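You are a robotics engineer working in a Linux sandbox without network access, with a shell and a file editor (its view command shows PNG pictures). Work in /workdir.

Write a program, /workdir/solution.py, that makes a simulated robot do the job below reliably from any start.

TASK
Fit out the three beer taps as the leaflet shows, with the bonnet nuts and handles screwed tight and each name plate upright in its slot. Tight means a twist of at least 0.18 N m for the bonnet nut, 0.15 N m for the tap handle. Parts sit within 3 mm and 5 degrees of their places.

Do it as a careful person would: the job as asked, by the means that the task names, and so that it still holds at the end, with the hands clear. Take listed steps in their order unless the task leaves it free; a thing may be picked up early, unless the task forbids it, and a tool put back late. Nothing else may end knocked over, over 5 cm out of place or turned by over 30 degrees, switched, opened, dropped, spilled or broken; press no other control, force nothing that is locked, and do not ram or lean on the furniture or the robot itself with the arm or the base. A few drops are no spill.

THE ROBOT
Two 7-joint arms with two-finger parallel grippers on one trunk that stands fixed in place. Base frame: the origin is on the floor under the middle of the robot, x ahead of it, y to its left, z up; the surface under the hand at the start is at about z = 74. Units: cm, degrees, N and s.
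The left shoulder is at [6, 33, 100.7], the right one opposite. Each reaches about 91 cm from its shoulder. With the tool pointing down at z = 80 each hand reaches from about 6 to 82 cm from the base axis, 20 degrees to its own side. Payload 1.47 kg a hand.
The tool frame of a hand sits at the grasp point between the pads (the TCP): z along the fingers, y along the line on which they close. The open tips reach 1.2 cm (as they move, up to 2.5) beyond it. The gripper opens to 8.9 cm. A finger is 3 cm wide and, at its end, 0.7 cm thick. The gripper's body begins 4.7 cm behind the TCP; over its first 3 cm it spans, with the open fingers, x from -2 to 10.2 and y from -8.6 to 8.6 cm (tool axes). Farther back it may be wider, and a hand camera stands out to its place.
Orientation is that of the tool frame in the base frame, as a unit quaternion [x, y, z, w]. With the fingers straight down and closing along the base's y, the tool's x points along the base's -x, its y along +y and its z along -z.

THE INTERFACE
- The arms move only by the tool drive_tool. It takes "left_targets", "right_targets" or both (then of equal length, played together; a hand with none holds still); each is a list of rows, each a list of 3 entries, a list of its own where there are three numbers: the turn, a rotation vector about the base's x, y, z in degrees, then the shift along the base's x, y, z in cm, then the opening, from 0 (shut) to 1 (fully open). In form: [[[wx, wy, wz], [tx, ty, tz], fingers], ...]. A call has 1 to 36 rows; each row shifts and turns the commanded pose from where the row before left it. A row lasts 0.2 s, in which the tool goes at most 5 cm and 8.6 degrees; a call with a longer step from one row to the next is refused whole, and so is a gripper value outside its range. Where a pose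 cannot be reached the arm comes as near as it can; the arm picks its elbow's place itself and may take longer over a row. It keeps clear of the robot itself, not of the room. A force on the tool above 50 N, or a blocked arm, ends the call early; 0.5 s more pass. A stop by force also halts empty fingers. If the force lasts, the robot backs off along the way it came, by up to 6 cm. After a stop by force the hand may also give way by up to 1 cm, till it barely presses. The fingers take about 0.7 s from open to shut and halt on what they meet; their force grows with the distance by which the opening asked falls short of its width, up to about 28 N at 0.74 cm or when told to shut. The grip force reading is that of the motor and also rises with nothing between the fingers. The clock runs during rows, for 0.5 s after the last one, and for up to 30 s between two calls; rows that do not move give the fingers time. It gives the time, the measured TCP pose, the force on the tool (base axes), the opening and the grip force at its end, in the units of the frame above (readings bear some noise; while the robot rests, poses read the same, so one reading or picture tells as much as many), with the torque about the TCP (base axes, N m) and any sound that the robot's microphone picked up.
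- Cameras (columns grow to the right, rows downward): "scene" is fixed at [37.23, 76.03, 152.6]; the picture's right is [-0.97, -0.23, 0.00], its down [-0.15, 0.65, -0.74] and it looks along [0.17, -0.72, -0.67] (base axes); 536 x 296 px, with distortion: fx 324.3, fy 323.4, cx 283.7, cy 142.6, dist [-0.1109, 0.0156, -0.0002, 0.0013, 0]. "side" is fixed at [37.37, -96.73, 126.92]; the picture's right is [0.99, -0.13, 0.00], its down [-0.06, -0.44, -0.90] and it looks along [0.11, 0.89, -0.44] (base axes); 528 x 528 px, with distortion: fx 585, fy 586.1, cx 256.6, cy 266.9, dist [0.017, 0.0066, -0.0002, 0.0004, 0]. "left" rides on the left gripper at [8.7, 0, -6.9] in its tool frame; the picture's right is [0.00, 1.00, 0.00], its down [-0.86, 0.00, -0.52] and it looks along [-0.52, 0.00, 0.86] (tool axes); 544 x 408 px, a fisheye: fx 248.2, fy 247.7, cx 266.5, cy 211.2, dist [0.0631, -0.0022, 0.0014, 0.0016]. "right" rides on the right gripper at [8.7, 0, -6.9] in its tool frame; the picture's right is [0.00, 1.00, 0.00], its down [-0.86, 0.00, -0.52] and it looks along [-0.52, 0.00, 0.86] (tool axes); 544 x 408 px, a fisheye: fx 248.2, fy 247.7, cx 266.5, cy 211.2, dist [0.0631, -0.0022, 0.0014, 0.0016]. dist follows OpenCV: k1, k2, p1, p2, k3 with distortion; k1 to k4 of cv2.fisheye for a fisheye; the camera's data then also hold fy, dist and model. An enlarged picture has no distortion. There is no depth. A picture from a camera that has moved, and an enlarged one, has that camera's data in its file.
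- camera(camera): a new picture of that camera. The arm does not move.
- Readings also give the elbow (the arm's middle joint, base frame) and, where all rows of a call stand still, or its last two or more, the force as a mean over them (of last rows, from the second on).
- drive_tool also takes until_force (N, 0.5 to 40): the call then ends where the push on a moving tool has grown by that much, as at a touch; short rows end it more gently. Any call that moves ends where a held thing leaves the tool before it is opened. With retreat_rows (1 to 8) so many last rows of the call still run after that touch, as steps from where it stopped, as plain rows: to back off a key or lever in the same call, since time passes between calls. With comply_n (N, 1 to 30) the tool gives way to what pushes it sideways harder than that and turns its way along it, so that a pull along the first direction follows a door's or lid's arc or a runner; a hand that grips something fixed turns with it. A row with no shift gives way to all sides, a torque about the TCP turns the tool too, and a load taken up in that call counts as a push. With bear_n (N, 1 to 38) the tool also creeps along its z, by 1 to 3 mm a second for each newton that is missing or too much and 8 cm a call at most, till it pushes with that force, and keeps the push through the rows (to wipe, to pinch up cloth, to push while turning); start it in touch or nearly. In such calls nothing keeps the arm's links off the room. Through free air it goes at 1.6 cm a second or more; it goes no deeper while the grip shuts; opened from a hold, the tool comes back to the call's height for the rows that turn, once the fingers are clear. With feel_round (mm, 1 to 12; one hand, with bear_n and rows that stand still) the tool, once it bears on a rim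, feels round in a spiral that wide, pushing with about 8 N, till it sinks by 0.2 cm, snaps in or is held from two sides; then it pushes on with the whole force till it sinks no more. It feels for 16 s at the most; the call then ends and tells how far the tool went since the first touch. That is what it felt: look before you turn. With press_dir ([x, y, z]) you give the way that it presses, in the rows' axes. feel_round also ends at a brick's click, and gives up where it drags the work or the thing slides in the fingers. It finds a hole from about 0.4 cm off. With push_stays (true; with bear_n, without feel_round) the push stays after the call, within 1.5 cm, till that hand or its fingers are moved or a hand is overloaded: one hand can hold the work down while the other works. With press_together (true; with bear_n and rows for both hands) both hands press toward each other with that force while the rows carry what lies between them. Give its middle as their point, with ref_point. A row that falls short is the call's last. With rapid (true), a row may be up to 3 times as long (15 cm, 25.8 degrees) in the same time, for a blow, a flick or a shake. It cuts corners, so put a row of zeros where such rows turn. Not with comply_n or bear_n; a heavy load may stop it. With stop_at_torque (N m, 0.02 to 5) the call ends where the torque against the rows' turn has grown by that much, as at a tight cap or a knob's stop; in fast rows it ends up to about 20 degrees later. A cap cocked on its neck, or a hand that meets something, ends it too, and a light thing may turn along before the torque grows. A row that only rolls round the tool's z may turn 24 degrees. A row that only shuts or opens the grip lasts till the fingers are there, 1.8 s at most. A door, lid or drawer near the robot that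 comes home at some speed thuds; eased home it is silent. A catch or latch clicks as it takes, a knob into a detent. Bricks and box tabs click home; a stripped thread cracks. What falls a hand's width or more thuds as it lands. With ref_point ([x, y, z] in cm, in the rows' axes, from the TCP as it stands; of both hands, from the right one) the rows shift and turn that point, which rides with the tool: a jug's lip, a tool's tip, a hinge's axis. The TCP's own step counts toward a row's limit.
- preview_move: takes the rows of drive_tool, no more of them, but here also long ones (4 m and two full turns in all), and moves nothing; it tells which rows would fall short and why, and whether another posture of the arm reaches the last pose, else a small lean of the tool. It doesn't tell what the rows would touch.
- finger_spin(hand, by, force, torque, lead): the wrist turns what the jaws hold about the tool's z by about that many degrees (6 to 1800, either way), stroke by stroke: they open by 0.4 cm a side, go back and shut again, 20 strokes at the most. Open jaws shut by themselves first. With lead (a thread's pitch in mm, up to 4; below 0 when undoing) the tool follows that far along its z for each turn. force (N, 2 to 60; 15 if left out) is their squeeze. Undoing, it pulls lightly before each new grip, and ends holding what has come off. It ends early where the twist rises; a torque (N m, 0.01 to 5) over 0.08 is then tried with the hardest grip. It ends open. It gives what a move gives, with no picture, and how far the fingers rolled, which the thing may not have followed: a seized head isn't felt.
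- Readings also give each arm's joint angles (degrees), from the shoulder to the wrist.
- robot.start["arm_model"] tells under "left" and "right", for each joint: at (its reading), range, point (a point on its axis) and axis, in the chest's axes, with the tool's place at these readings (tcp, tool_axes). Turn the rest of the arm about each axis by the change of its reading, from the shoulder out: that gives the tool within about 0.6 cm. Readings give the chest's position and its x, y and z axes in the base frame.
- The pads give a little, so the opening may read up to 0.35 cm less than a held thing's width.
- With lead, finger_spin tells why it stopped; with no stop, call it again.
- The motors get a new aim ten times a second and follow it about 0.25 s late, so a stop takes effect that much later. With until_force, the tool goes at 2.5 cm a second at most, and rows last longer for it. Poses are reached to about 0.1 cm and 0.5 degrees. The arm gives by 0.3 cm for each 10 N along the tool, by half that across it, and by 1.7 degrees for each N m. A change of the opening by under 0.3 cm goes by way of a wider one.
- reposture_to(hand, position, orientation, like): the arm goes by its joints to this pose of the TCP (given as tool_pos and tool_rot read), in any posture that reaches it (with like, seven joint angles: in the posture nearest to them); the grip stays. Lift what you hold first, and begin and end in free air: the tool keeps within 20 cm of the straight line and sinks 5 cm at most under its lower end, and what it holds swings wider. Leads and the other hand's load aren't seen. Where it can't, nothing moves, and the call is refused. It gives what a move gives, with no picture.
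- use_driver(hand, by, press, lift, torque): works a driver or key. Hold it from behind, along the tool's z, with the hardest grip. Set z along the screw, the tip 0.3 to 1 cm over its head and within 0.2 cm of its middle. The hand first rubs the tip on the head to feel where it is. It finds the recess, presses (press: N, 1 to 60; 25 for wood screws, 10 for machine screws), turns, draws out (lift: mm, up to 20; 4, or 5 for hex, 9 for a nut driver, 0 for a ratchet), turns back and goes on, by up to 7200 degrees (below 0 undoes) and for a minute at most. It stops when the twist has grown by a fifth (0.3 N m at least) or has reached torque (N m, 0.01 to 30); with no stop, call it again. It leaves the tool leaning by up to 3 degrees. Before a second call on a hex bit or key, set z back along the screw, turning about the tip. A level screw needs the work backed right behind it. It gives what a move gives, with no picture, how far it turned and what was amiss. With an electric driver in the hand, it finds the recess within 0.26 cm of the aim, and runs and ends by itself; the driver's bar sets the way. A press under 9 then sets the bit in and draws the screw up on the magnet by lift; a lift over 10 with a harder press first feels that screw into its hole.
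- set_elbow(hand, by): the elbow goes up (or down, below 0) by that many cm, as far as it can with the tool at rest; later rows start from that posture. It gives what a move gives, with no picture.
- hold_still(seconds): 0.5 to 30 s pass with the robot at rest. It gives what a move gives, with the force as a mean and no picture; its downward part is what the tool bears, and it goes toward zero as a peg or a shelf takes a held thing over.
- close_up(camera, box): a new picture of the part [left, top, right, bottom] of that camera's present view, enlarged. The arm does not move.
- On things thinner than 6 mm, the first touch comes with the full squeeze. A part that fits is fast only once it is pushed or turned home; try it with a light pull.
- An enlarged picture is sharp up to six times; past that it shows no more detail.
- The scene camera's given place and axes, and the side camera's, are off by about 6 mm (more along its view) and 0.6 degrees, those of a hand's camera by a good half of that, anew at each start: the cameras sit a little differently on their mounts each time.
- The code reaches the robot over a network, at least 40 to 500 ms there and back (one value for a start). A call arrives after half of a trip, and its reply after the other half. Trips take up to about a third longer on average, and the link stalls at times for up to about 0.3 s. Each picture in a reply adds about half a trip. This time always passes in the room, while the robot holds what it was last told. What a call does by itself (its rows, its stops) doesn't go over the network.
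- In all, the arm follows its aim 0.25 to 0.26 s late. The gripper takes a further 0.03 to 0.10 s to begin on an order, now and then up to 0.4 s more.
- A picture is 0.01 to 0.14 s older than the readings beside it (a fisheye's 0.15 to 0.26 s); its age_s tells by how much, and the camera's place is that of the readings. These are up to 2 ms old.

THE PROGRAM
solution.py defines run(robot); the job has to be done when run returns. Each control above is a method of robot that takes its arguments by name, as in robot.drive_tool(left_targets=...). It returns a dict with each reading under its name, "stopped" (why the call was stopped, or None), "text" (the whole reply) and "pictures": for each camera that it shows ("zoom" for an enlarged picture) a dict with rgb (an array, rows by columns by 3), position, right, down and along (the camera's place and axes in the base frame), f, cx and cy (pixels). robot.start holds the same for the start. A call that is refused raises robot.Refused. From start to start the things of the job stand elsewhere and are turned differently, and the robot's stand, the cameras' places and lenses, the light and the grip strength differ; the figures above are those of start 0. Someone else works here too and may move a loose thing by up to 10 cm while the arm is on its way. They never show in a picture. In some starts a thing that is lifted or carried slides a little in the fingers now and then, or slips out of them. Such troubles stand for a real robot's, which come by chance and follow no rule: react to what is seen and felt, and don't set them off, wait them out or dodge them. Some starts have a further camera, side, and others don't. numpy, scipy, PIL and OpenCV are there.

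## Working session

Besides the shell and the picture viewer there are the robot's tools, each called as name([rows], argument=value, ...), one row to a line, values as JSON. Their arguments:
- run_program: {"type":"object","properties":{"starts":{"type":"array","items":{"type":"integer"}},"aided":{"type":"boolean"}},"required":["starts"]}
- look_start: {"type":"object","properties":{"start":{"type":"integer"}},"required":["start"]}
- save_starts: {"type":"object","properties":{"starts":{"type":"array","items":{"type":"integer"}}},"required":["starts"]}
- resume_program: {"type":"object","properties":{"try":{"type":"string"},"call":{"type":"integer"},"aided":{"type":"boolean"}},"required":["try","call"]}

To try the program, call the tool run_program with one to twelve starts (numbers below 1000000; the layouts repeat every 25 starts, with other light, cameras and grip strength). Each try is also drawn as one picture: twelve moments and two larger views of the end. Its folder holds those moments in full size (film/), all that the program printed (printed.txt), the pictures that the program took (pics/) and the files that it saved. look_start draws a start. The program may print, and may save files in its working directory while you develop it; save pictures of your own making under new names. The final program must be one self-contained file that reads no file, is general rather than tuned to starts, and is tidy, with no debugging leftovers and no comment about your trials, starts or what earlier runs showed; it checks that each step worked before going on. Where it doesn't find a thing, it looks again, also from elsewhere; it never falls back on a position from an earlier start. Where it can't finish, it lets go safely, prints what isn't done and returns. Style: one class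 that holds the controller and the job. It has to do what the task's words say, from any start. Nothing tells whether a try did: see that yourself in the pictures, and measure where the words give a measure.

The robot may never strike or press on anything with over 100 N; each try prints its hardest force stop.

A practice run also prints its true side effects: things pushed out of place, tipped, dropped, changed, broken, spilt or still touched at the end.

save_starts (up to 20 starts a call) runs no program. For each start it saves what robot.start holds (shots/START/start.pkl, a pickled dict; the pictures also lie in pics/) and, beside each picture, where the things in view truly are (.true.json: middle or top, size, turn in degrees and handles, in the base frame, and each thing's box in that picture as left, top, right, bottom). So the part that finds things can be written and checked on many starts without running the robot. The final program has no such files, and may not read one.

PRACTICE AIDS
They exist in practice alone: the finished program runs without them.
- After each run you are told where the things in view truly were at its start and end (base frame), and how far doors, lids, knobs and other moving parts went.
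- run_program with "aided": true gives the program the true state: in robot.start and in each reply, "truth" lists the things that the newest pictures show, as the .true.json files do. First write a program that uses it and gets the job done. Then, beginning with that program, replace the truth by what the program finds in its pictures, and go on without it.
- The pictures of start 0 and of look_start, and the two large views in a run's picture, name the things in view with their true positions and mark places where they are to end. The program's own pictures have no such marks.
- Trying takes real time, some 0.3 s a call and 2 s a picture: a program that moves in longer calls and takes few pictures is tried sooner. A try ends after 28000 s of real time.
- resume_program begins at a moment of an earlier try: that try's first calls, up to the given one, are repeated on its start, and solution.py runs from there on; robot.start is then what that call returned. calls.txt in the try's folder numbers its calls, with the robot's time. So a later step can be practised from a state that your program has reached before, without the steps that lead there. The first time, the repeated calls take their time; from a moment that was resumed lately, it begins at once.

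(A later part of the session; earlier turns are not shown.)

```bash
cd /workdir; sed -n 420,900p job.py
```

```text
    @staticmethod
    def grid(low, high, height, cell):
        xs, ys = (np.arange(low[i], high[i], cell) for i in range(2))
        return np.stack([*np.meshgrid(xs, ys, indexing="ij"), np.full((len(xs), len(ys)), height)], -1)

    @staticmethod
    def sample(image, pixels, mode=cv2.INTER_LINEAR):
        return cv2.remap(image, pixels.astype(np.float32), None, mode, borderValue=0)

    def develop(self, view):
        """Give a view its colours against the table top (brightness, redness and blueness, as logarithms) and its contrast."""
        red, green, blue = cv2.split(np.log(cv2.GaussianBlur(view.rgb.astype(np.float32), (0, 0), 0.6) + 8))
        colours = cv2.merge([green, red - green, blue - green])
        pixels = self.project(view, self.grid((40, -45), (80, 45), TABLE, 1.0))
        table = self.sample(colours, pixels)[self.sample(view.depth, pixels) > 0]
        if view.fisheye is not None and view.eye[2] > 105 and len(table) > 800:
            self.table_colours[view.hand].append(np.median(table, axis=0))
        view.colours = colours - np.median(self.table_colours[view.hand][-5:], axis=0)
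        view.maps = {"busy": np.clip(cv2.morphologyEx(green, cv2.MORPH_GRADIENT, np.ones((5, 5))) / 0.4 - 0.3, 0, 1)}
        return view

    def occlude(self, views, shapes, blank=False):
        """Enter shapes into the views' depth pictures, so that what they hide (with blank, all their pixels) is unseen."""
        if not shapes:
            return
        points = np.vstack([self.skin(shape, 0.4 if shape.half.max() < 20 else 0.6) for shape in shapes])
        for view in views:
            ranges = np.linalg.norm(points - view.eye, axis=1)
            pixels = np.round(self.project(view, points)).astype(int)
            inside = ((pixels >= 0) & (pixels < view.depth.shape[::-1])).all(1)
            if inside.any():
                depth = np.full(view.depth.shape, FAR, np.float32)
                np.minimum.at(depth, tuple(pixels[inside].T[::-1]), 0 if blank else ranges[inside])
                size = 2 * int(0.3 * view.focal[0] / np.percentile(ranges[inside], 10) + 0.7) + 1
                view.depth = np.minimum(view.depth, cv2.erode(depth, np.ones((size, size), np.uint8)))

    def seen(self, view, points, pixels):
        """Which of the points, with their pixels, nothing known hides in this view."""
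        depth = self.sample(view.depth, pixels.reshape(len(pixels), -1, 2), cv2.INTER_NEAREST).reshape(pixels.shape[:-1])
        offsets = points - view.eye
        return (np.linalg.norm(offsets, axis=-1) < depth + 1.0) & (offsets @ view.axes[2] > 1.0)

    def overhead(self, views, points, name):
        """How much the points look like the named colour, on average over the views that see them."""
        total, count = 0.06, 0.3
        for view in views:
            if name not in view.maps:
                view.maps[name] = self.likeness(view.colours, name).astype(np.float32)
            pixels = self.project(view, points)
            seen = self.seen(view, points, pixels)
            total, count = total + seen * self.sample(view.maps[name], pixels), count + seen
        return (total / count).astype(np.float32)

    @staticmethod
    def likeness(colours, name):
        """How much each colour is like the named one, from 0 to 1."""
        hue, spread, least, most, darkest, brightest = COLOURS[name]
        light, strength = colours[..., 0], np.hypot(colours[..., 1], colours[..., 2])
        off = np.abs((np.degrees(np.arctan2(colours[..., 2], colours[..., 1])) - hue + 180) % 360 - 180)
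        ramps = [(spread - off) / 12, (strength - least) / (0.6 * least + 1e-3), (most - strength) / (0.4 * most),
                 (light - darkest) / 0.3, (brightest - light) / 0.3]
        return np.prod([np.clip(ramp + 0.5, 0, 1) for ramp in ramps], axis=0)

    def grounded(self, points, part=None):
        """The points moved up or down onto what a part can rest on: the table, a board, the block or the rail."""
        points = np.array(points, float)
        points[..., 2] = TABLE
        supports = self.fixtures.get("boards", []) + self.fixtures.get("taps", [])[:1]
        rail = self.choose_part("rail", None)
        if part is not None and part is not rail and rail.pose is not None:
            supports += self.placed(rail.pose, self.part_shapes("rail"))
        for support in supports:
            over = (np.abs(self.carry(np.linalg.inv(support.pose), points)[..., :2]) < support.half[:2]).all(-1)
            points[over, 2] = support.pose[2, 3] + support.half[2]
        return points

    def spot(self, views, patches, yaws, area, count=1, part=None):
        """The best places and turns for a pattern, each with its score; for a part's, only where there is room for it.

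        A patch is a colour, its height, a rectangle (x from, to, y from, to) and a weight."""
        cell = 0.3 if part is not None and part.kind in RINGS else 0.5
        reach = int(max(np.hypot(np.abs(box[:2]).max(), np.abs(box[2:]).max()) for _, _, box, _ in patches) / cell) + 1
        points = self.grounded(self.grid(*area, TABLE, cell), part)
        maps = {(name, rise): self.overhead(views, points + Z * rise, name) for name, rise in {patch[:2] for patch in patches}}
        offsets = self.grid([-reach] * 2, [reach + 1] * 2, 0, 1) * cell
        scores = []
        for yaw in yaws:
            x, y, _ = np.moveaxis(offsets @ self.turn(Z * yaw), -1, 0)
            kernels = dict.fromkeys(maps, 0)
            for name, rise, box, weight in patches:
                inside = np.prod([np.clip(gap / cell + 0.5, 0, 1) for gap in
                                  (x - box[0], box[1] - x, y - box[2], box[3] - y)], axis=0)
                kernels[name, rise] = kernels[name, rise] + weight * inside / inside.sum()
            scores.append(sum(cv2.filter2D(maps[key], -1, kernels[key], borderType=cv2.BORDER_REPLICATE) for key in maps))
        best, turns, found = np.max(scores, axis=0), np.argmax(scores, axis=0), []
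        if part is not None:
            taken = part.not_at + self.obstacles(without=[part], skip=("pegs", "rack" if part.kind == "plate" else ""))
            best[self.distances(points.reshape(-1, 3) + Z * 0.75, taken).reshape(best.shape) < 0.7] = -1
        for _ in range(count):
            at = np.unravel_index(best.argmax(), best.shape)
            found.append((float(best[at]), self.pose(points[at], self.turn(Z * yaws[turns[at]]))))
            best[np.linalg.norm(points - points[at], axis=-1) < 1.9] = -1
        return found

    @staticmethod
    def framed(name, rise, half_x, half_y, gap, rim, weight=1.0):
        """Patches for a rectangle of a colour that is not found round it."""
        x, y = half_x + gap, half_y + gap
        sides = [(x, x + rim, -y, y), (-x - rim, -x, -y, y), (-x, x, y, y + rim), (-x, x, -y - rim, -y)]
        return [(name, rise, (-half_x, half_x, -half_y, half_y), weight)] + [(name, rise, box, -weight / 4) for box in sides]

    def tap_shapes(self):
        """The block with its taps, in its own frame."""
        shapes = [self.box([0, 0, BLOCK[2]], BLOCK)]
        for side in (1, -1):
            shapes += [self.box([0, side * 18.1, 0.12], [1.2, 1.3, 0.12]), self.rod([0, side * 18.2, 0], [0, side * 18.2, 0.7], 0.6),
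                       self.rod([0, side * DOWEL[1], 10], DOWEL * [1, side, 1], 0.4)]
        for y in TAPS.values():
            shapes += [self.rod([-2.7, y, 6.2], [x, y, 6.2], radius) for x, radius in ((-3.0, 2.4), (-5, 1.65), (-11.2, 1.25))]
            shapes += [self.rod([-9.4, y, 5.2], [-11, y, 1.6], 0.6), self.rod([LEVER[0], y, 6.2], [LEVER[0], y, 8.75], 1.0),
                       self.rod([LEVER[0], y, 8], LEVER + Y * y, 0.5)]
        return shapes

    def find_block(self, views):
        patches = self.framed("walnut", 10, 2.4, 16.5, 0.4, 1.5) + [
            ("table", 0, (-22, -13, -17, 17), 0.3), ("table", 0, (4, 7, -15, 15), 0.3)]
        patches += [("steel", 6.5, (-11, -3.5, y - 1, y + 1), 0.3) for y in TAPS.values()]
        score, pose = self.spot(views, patches, np.arange(-20, 21, 2), WORKSPACE)[0]
        return pose if score > 1.0 else None

    def find_furniture(self, views):
        """The leaflet and the two pale boards, as obstacles."""
        patches = [("paper", 0, (0.3, 3, -21, 21), 1), ("paper", 0, (-3, -0.3, -21, 21), -0.5),
                   ("paper", 0, (-2, 1.5, 22, 25), -0.25), ("paper", 0, (-2, 1.5, -25, -22), -0.25)]
        score, pose = self.spot(views, patches, np.arange(-30, 51, 2.5), ((45, -45), (110, 85)))[0]
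        self.fixtures["leaflet"] = []
        if score > 0.3:
            lean = self.turn(Y * 28.5)
            self.fixtures["leaflet"] = self.placed(pose, [self.box(lean @ [0.4, 0, 15], [0.6, 21.8, 15.3], lean),
                                                          self.box([12, 0, 0.2], [12.5, 23.2, 0.2])])
        self.occlude(views, self.fixtures["leaflet"])
        boards = []
        for side, half in ((1, PEG_BOARD), (-1, RACK)):
            middle = self.carry(self.block, [0, side * 36, 0])[:2]
            patches = self.framed("pale", 0.9, half[0], half[1], 0.2, 1.2)
            score, pose = self.spot(views, patches, [self.turn_of(self.block)[2]], (middle - 18, middle + 18))[0]
            if score > 0.15:
                boards.append(self.placed(pose, [self.box(Z * half[2], half)])[0])
                if side > 0:
                    self.fixtures["pegs"] = self.placed(pose, [self.rod(PEG * i * [1, 1, 0], PEG * [i, i, 1], 0.9) for i in (-1, 0, 1)])
        self.fixtures["boards"] = boards

    def part_shapes(self, kind):
        """A part in its own frame, whose origin is the middle of its foot."""
        if kind in BOXES:
            return [self.box(Z * BOXES[kind][2], BOXES[kind])]
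        if kind == "handle":
            return [self.rod(Z * 0, Z * 4.5, 1.05), self.rod(Z * 4.5, Z * 9.5, 1.4)]
        radius, height = np.max(PROFILES[kind], axis=0)
        return [self.rod(Z * 0, Z * height, radius)]

    def part_cloud(self, kind, pose):
        return np.vstack([self.skin(shape, 0.6) for shape in self.placed(pose, self.part_shapes(kind))])

    def patterns(self, part):
        """For each way in which a part may rest: its patches, the turns to try and its pose in the pattern."""
        if part.kind == "rail":
            return [(self.framed("oak", 1.6, 2.4, 17.1, 0.5, 1.0), np.arange(-90, 90, 3), np.eye(4))]
        if part.kind == "plate":
            flat = self.framed(part.colour, 0.5, 2.6, 2.6, 0.7, 1.0, 1.0 if part.near is None else 1.6)
            upright = [(part.colour, rise, (-0.25, 0.25, -2.8, 2.8), 0.4) for rise in (1.2, 2, 4.7)]
            upright += [(part.colour, rise, (-0.25, 0.25, side - 0.5, side + 0.5), -0.2) for rise in (2, 4.7) for side in (-4, 4)]
            return [(upright, np.arange(-15, 16, 5) if part.near is None else np.arange(-90, 90, 6), np.eye(4)),
                    (flat, np.arange(0, 90, 6), self.pose([-3, 0, 0.25], self.turn(Y * 90)))]
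        if part.kind == "handle":
            standing = [(part.colour, rise, (-0.6, 0.6, -0.6, 0.6), 0.25) for rise in (3, 5.5, 8.5)]
            lying = [(part.colour, 1.3, (3, 9, -0.6, 0.6), 0.7), ("brass", 1.0, (0.2, 1.6, -0.5, 0.5), 0.3)]
            return [(standing + [("brass", 0.9, (-0.5, 0.5, -0.5, 0.5), 0.25)], [0], np.eye(4)),
                    (lying, np.arange(0, 360, 6), self.pose(Z * 0.95, self.turn(Y * 86.5)))]
        radius, height = np.max(PROFILES[part.kind], axis=0)
        looks = {"steel": 0.5, "busy": 0.6} if part.kind == "nut" and part.near is not None else {part.colour: 1.0}
        patches = [patch for name, weight in looks.items()
                   for patch in self.framed(name, 0.7 * height, 0.7 * radius, 0.7 * radius, 0.5 * radius + 0.3, 0.6, weight)]
        return [(patches, [0], np.eye(4))]

    def candidates(self, views, part, area, count=1):
        """Likely poses of a part on the table, each with its score, the best first."""
        found = [(score, pose @ rest) for patches, yaws, rest in self.patterns(part)
                 for score, pose in self.spot(views, patches, yaws, area, count, part)]
        return sorted(found, key=lambda pair: -pair[0])[:count]

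    def find_parts(self, views):
        """Look for all the parts in the pictures of the survey."""
        for kind, colour in dict.fromkeys((part.kind, part.colour) for part in self.parts):
            alike = [part for part in self.parts if (part.kind, part.colour) == (kind, colour)]
            for part, (score, pose) in zip(alike, self.candidates(views, alike[0], self.table_area(), len(alike))):
                part.score = score
                if score > 0.3:
                    part.pose = pose
                    if kind == "plate" and self.stance(part) == 0:
                        self.fixtures.setdefault("rack", []).extend(self.placed(pose, [self.box(Z * 0.7, [0.8, 3.6, 0.7])]))
                    self.occlude(views, self.placed(pose, self.part_shapes(kind)), blank=True)

    # ------------------------------------------------------------------ measuring by edges

    @staticmethod
    def strokes(starts, ends, spacing):
        """Points and tangents along straight edges, as rows of six."""
        rows = [np.zeros((0, 6))]
        for start, end in zip(starts, ends):
            count = int(np.ceil(np.linalg.norm(end - start) / spacing))
            steps = (np.arange(count)[:, None] + 0.5) / count
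            rows.append(np.c_[start + steps * (end - start), np.tile(end - start, (count, 1))])
        return np.vstack(rows)

    def prism_edges(self, corners, height, eye, spacing):
        """The edges of an upright prism, its corners listed anticlockwise, that face the eye."""
        low = np.c_[corners, np.zeros(len(corners))]
        high, onward = low + Z * height, np.roll(low, -1, axis=0) - low
        facing = np.sum(np.cross(onward, Z) * (eye - low), axis=1) > 0
        top, bottom, upright = facing | (eye[2] > height), facing | (eye[2] < 0), facing != np.roll(facing, 1)
        return self.strokes([*high[top], *low[bottom], *low[upright]],
                            [*(high + onward)[top], *(low + onward)[bottom], *high[upright]], spacing)

    def lathe_edges(self, profile, eye, spacing):
        """The outline and the sharp rims of a turned shape; its profile lists radius and height from below."""
        profile = np.array(profile, float)
        runs = self.unit(np.diff(profile, axis=0))
        distance, bearing = np.hypot(eye[0], eye[1]), np.arctan2(eye[1], eye[0])
        limits = (runs[:, 1] * profile[:-1, 0] + runs[:, 0] * (eye[2] - profile[:-1, 1])) / max(distance, 1e-6)
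        rows = []
        for i in range(1, len(runs)):
            angles = np.linspace(-np.pi, np.pi, int(np.ceil(2 * np.pi * profile[i, 0] / spacing)), endpoint=False)
            below, above = ((runs[k, 1] * np.cos(angles) > limits[k]) & (runs[k, 1] >= 0) for k in (i - 1, i))
            angles = angles[(below != above) | (above & (runs[i - 1] @ runs[i] < 0.8))] + bearing
            out = np.c_[np.cos(angles), np.sin(angles), 0 * angles]
            rows.append(np.c_[out * profile[i, 0] + Z * profile[i, 1], np.cross(Z, out)])
        for i in np.flatnonzero((runs[:, 1] > 0) & (np.abs(limits) < runs[:, 1])):
            for angle in bearing + np.array([1, -1]) * np.arccos(limits[i] / runs[i, 1]):
                ends = profile[i:i + 2] @ [[np.cos(angle), np.sin(angle), 0], Z]
                rows.append(self.strokes(ends[:1], ends[1:], spacing))
        return np.vstack(rows)

    @staticmethod
    def rectangle(half_x, half_y):
        return np.array([[1, -1], [1, 1], [-1, 1], [-1, -1]]) * [half_x, half_y]

    def block_edges(self, eye):
        rows = [self.prism_edges(self.rectangle(*BLOCK[:2]), 2 * BLOCK[2], eye, 0.7)]
        pins = [(DOWEL * [1, side, 1], [(0.39, -1.2), (0.39, -0.2), (0.22, 0), (0, 0)]) for side in (1, -1)]
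        pins += [(LEVER + Y * y, [(0.49, -3.5), (0.49, -0.1), (0.39, 0), (0, 0)]) for y in TAPS.values()]
        for top, profile in pins:
            rows.append(self.lathe_edges(profile, eye - top, 0.2) + np.r_[top, 0, 0, 0])
        rows = np.vstack(rows)
        return rows[rows[:, 2] > 0.5]

    def visible_edges(self, view, pose, edges):
        """The edge points of a thing that a view shows: in its own frame, in the picture, and their normals there."""
        rows = edges(self.carry(np.linalg.inv(pose), view.eye))
        points = self.carry(pose, rows[:, :3])
        pixels = self.project(view, points)
        tangents = self.unit(self.project(view, points + 0.01 * self.unit(rows[:, 3:]) @ pose[:3, :3].T) - pixels)
        shown = self.seen(view, points, pixels) & ((pixels > 4) & (pixels < np.array(view.depth.shape[::-1]) - 5)).all(1)
        return rows[shown, :3], pixels[shown], tangents[shown, ::-1] * [-1, 1]

    @staticmethod
    def contrasts(view):
        """A view's brightness and colour on scales on which an edge of either counts alike."""
        if view.contrasts is None:
            red, green, blue = cv2.split(np.log(view.rgb.astype(np.float32) + 15))
            view.contrasts = cv2.merge([green, 1.5 * (red - green), 1.5 * (blue - green)])
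        return view.contrasts

    def match(self, view, pose, edges, reach):
        """For each edge point, the picture's edge within reach (cm) across it, and a weight."""
        points, pixels, normals = self.visible_edges(view, pose, edges)
        scale = view.focal[0] / np.linalg.norm(self.carry(pose, points) - view.eye, axis=1)
        if len(points) == 0:
            return SimpleNamespace(points=points, pixels=pixels, normals=normals, weights=scale, scale=scale)
        reach = max(2.0, reach * np.median(scale))
        steps = np.arange(-reach - 4, reach + 4.1, 0.5)
        across = pixels[:, None] + steps[:, None] * normals[:, None]
        image = self.contrasts(view)
        profile = sum(self.sample(image, across + aside * normals[:, None, ::-1] * [-1, 1]) for aside in (-1.5, 0, 1.5)) / 3
        slope = np.linalg.norm(gaussian_filter1d(profile, 2.0, axis=1, order=1), axis=2) * 2
        peaks = (slope >= np.roll(slope, 1, axis=1)) & (slope > np.roll(slope, -1, axis=1)) & (np.abs(steps) <= reach)
        rating = peaks * np.sqrt(slope) * np.exp(-0.5 * (steps / reach) ** 2)
        at, every = np.clip(rating.argmax(1), 1, len(steps) - 2), np.arange(len(points))
        before, peak, after = (slope[every, at + k] for k in (-1, 0, 1))
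        offsets = steps[at] + 0.25 * (before - after) / np.minimum(before - 2 * peak + after, -1e-6)
        weights = peaks[every, at] * np.clip(peak / 0.025 - 0.4, 0, 1)
        return SimpleNamespace(points=points, pixels=pixels + (offsets * peaks[every, at])[:, None] * normals,
                               normals=normals, weights=weights, scale=scale)

    def fit(self, views, edges, place, spread, reaches, matches=None):
        """Adjust values, of the given spread about zero, till the edges of the thing at place(values) lie on those seen.

        Returns its pose and the share of its edges that the pictures bear out, along or across the thing, whichever is less."""
        values, spread = np.zeros(len(spread)), np.array(spread, float)

        def misses(trial):
            pose = place(trial)
            return np.concatenate([np.sum((self.project(view, self.carry(pose, m.points)) - m.pixels) * m.normals, axis=1)
                                   / m.scale for view, m in zip(views, matches)])

        for stage, reach in enumerate(reaches):
            if stage or matches is None:
                matches = [self.match(view, place(values), edges, reach) for view in views]
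            strengths = np.concatenate([m.weights for m in matches])
            miss = misses(values)
            slopes = np.array([misses(values + step) - miss for step in np.diag(spread * 0.01)]).T * 100
            change = np.zeros(len(values))
            for tolerance in reach / np.array([1.5, 3, 5, 5]):
                weights = strengths / (1 + ((miss + slopes @ change) / tolerance) ** 2) / 0.04 ** 2
                change = -np.linalg.solve((slopes.T * weights) @ slopes + np.eye(len(values)),
                                          (slopes.T * weights) @ miss + values / spread)
            values = values + change * spread
        borne_out = strengths * (np.abs(misses(values)) < 0.045 + 1.3 / np.concatenate([m.scale for m in matches]))
        normals = np.vstack([m.normals for m in matches])
        along = np.abs(normals @ np.linalg.eigh(normals.T @ normals)[1][:, 1]) > 0.7
        return place(values), min(borne_out[group].sum() / max(group.sum(), 10) for group in (along, ~along))

    def search(self, views, edges, poses, step):
        """Of the poses, which lie a step apart, the one at which the edges of a thing lie best on those seen, and how well."""
        poses, total = np.array(poses), np.zeros(len(poses))
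        for view in views:
            points, _, normals = self.visible_edges(view, poses[len(poses) // 2], edges)
            if len(points) == 0:
                continue
            blur = max(1.0, 0.4 * step * view.focal[0] / np.linalg.norm(poses[0, :3, 3] - view.eye))
            image = cv2.GaussianBlur(self.contrasts(view), (0, 0), blur)
            pixels = self.project(view, points @ poses[:, :3, :3].transpose(0, 2, 1) + poses[:, None, :3, 3])
            steps = self.sample(image, pixels + blur * normals) - self.sample(image, pixels - blur * normals)
            total += np.sqrt(np.minimum(np.linalg.norm(steps, axis=2), 0.3) / len(points)).sum(1)
        return poses[np.argmax(total)], total.max()

    def nudged(self, pose, shift, turn=(0, 0, 0)):
        return self.pose(pose[:3, 3] + shift, self.turn(turn) @ pose[:3, :3])

    def around(self, pose, reach, step, yaws=(0,)):
        """Poses on a level grid round a pose."""
        steps = np.linspace(-reach, reach, 2 * int(reach / step) + 1)
        turned = [self.nudged(pose, 0, Z * yaw) for yaw in yaws]
        return [self.shifted(one, [x, y, 0]) for one in turned for x in steps for y in steps]

    def calibrate(self, views, rough):
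        """Find the block's pose together with how each camera sits on its hand."""
        def place(values):
            self.mount_error = dict(zip(HANDS, values[3:].reshape(2, 6)))
            for view in views:
                self.mounted(view)
            return self.nudged(rough, [*values[:2], 0], Z * values[2])

        matches = []
        for view in views:
            near, _ = self.search([view], self.block_edges, self.around(rough, 1.8, 0.2, np.arange(-5, 5.1)), 0.2)
            near, _ = self.fit([view], self.block_edges, lambda values: self.nudged(near, values[:3], values[3:]),
                               [0.3] * 3 + [0.5] * 3, (0.3, 0.2, 0.12))
            matches.append(self.match(view, near, self.block_edges, 0.1))
        return self.fit(views, self.block_edges, place, [1, 1, 2] + ([0.2] * 3 + [0.25] * 3) * 2,
                        (2.0, 0.2, 0.12, 0.08), matches)

    # ------------------------------------------------------------------ routes

    def obstacles(self, without=(), skip=()):
        shapes = [shape for name, group in self.fixtures.items() if name not in skip for shape in group]
        for part in self.parts:
            if part.pose is not None and not any(part is other for other in [*without, *self.load.values()]):
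                shapes += self.placed(part.pose, self.part_shapes(part.kind))
        return shapes

    @staticmethod
    def distances(points, shapes, far=3.0):
        """How far each point is from the nearest shape, up to far; below zero inside one."""
        nearest = np.full(len(points), far)
        if not shapes:
            return nearest
        spans = np.array([np.abs(shape.pose[:3, :3]) @ shape.half + far for shape in shapes])
        middles = np.array([shape.pose[:3, 3] for shape in shapes])
        low = np.flatnonzero(points[:, 2] < (middles + spans)[:, 2].max())
        if len(low) == 0:
            return nearest
        x, y, z = np.ascontiguousarray(points[low].T)
        bounds = np.array([[x.min(), y.min(), z.min()], [x.max(), y.max(), z.max()]])
        for i in np.flatnonzero(((middles + spans > bounds[0]) & (middles - spans < bounds[1])).all(1)):
            shape, middle, span = shapes[i], middles[i], spans[i]
            near = low[(np.abs(y - middle[1]) < span[1]) & (np.abs(x - middle[0]) < span[0]) & (z < middle[2] + span[2])]
            local = np.abs((points[near] - middle) @ shape.pose[:3, :3])
            if shape.round:
                local[:, 0], local[:, 1] = np.hypot(local[:, 0], local[:, 1]), -far
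            local -= shape.half
            gap = np.linalg.norm(np.maximum(local, 0), axis=1) + np.minimum(local.max(1), 0)
            nearest[near] = np.minimum(nearest[near], gap)
        return nearest

    def hand_cloud(self, opening):
        key = round(float(opening), 1)
        if key not in self.hand_clouds:
            shapes = self.hand_shapes(key)
            spacings = [0.6] * 2 + [0.8] * 8 + [1.2] * 6 + [2.5]
            self.hand_clouds[key] = np.vstack([self.skin(*pair) for pair in zip(shapes, spacings)])
        return self.hand_clouds[key]

    def moving_cloud(self, hand):
        """Points on the hand and on what it holds, in the tool frame."""
        part = self.load[hand]
        if part is None:
            return self.hand_cloud(self.opening[hand])
        return np.vstack([self.hand_cloud(self.reading[hand + "_opening"]), self.part_cloud(part.kind, part.in_hand)])

    def clearances(self, cloud, poses, shapes, far=3.0):
        """The least gap between the cloud and the shapes at each pose."""
        poses = np.array(poses)
        points = cloud @ poses[:, :3, :3].transpose(0, 2, 1) + poses[:, None, :3, 3]
        return self.distances(points.reshape(-1, 3), shapes, far).reshape(len(poses), -1).min(1)

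    def within_reach(self, hand, pose, spare=0.6):
        """The pose, drawn level toward the shoulder as far as the arm's length makes that needful."""
        along = pose[:3, 2]
        out = pose[:3, 3] - WRIST_BACK * along - self.arm[hand].points[1]
        out -= WRIST_ASIDE * self.unit(out - (out @ along) * along)
        excess = np.linalg.norm(out[:2]) - np.sqrt(max(0.0, (REACH - spare) ** 2 - out[2] ** 2))
        return self.shifted(pose, -max(0.0, excess) * self.unit(out * [1, 1, 0]))

    def routes(self, hand, start, goal):
        """Lists of corners between two poses: straight, over the top, and then by way of random points."""
        yield [goal]
        ends = np.array([start[:3, 3], goal[:3, 3]])
        for height in np.arange(ends[:, 2].max(), 116, 3.0):
            yield [self.within_reach(hand, self.shifted(end, Z * (height - end[2, 3]))) for end in (start, goal)] + [goal]
        for attempt in range(40):
            tops = [self.shifted(end, Z * self.random.uniform(0, max(1, 101 - end[2, 3]))) for end in (start, goal)]
            via = ends[0] + self.random.uniform(0.1, 0.9) * (ends[1] - ends[0]) + self.random.uniform([-14, -8, 0], [3, 8, 0])
            via[2] = self.random.uniform(92, 106)
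            yield [self.within_reach(hand, pose) for pose in (tops[0], self.pose(via, tops[attempt % 2][:3, :3]), tops[1])] + [goal]

    def plan_route(self, hand, goal, onward=None):
        """The rows of a route to the goal that keeps clear of everything and from whose end the arm can go onward, or None."""
        beyond = [] if onward is None else self.line(goal, onward)
        start, cloud = self.tool(hand), self.moving_cloud(hand)
        shapes = self.obstacles() + [self.table]
        end_gaps = self.clearances(cloud, [start, goal], shapes)
        for corners in self.routes(hand, start, goal):
            for extra_twist in (0, 1):
                legs = [(a, b, extra_twist * (np.abs(a - b)[:3, :3].max() > 1e-6))
                        for a, b in zip([start] + corners, corners) if np.abs(a - b).max() > 1e-6]
                rows = [pose for a, b, twist in legs for pose in self.line(a, b, twist) + [b]][:-1]
                if not rows:
                    return [goal]
                if not self.can_follow(hand, rows + beyond, shapes):
                    continue
                fine = np.array([pose for leg in legs for pose in self.line(*leg, step=1.5)])
                wanted = np.full(len(fine), 1.8)
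                for gap, end in zip(end_gaps, (start, goal)):
                    aside = np.linalg.norm(fine[:, :2, 3] - end[:2, 3], axis=1) + 5 * np.abs(fine - end)[:, :3, :3].max((1, 2))
                    wanted = np.minimum(wanted, min(gap - 0.15, 0.5) + 0.25 * aside)
                if all(np.all(self.clearances(cloud, fine[first::5], shapes) >= wanted[first::5]) for first in range(min(5, len(fine)))):
                    return rows
        return None

    def travel(self, hand, goal, rows=None):
        rows = rows or self.plan_route(hand, goal)
        if rows is None:
            raise self.Setback("no free way for the %s arm" % hand)
        stopped = self.follow(hand, rows + [goal] * 2)
        error = np.linalg.inv(goal) @ self.tool(hand)
        if stopped or np.linalg.norm(error[:3, 3]) > 1.5 or np.linalg.norm(self.turn_of(error)) > 5:
            raise self.Setback("the %s arm did not arrive" % hand)

    def is_parked(self, hand):
        return np.linalg.norm(self.tool(hand)[:3, 3] - PARKING * [1, SIDE[hand], 1]) < 3

    def park(self, hand):
        """Take an arm to its own side, out of the other's way."""
        self.unwind(hand)
        if not self.is_parked(hand):
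            poses = [self.pose(PARKING * [1, SIDE[hand], 1], self.downward(yaw)) for yaw in range(0, 360, 30)]
            poses = [pose for pose in poses if self.posture(hand, pose, margin=40) is not None]
            self.travel_to_any(hand, sorted(poses, key=lambda pose: -np.sum(pose[:3, :3] * self.tool(hand)[:3, :3])))
```

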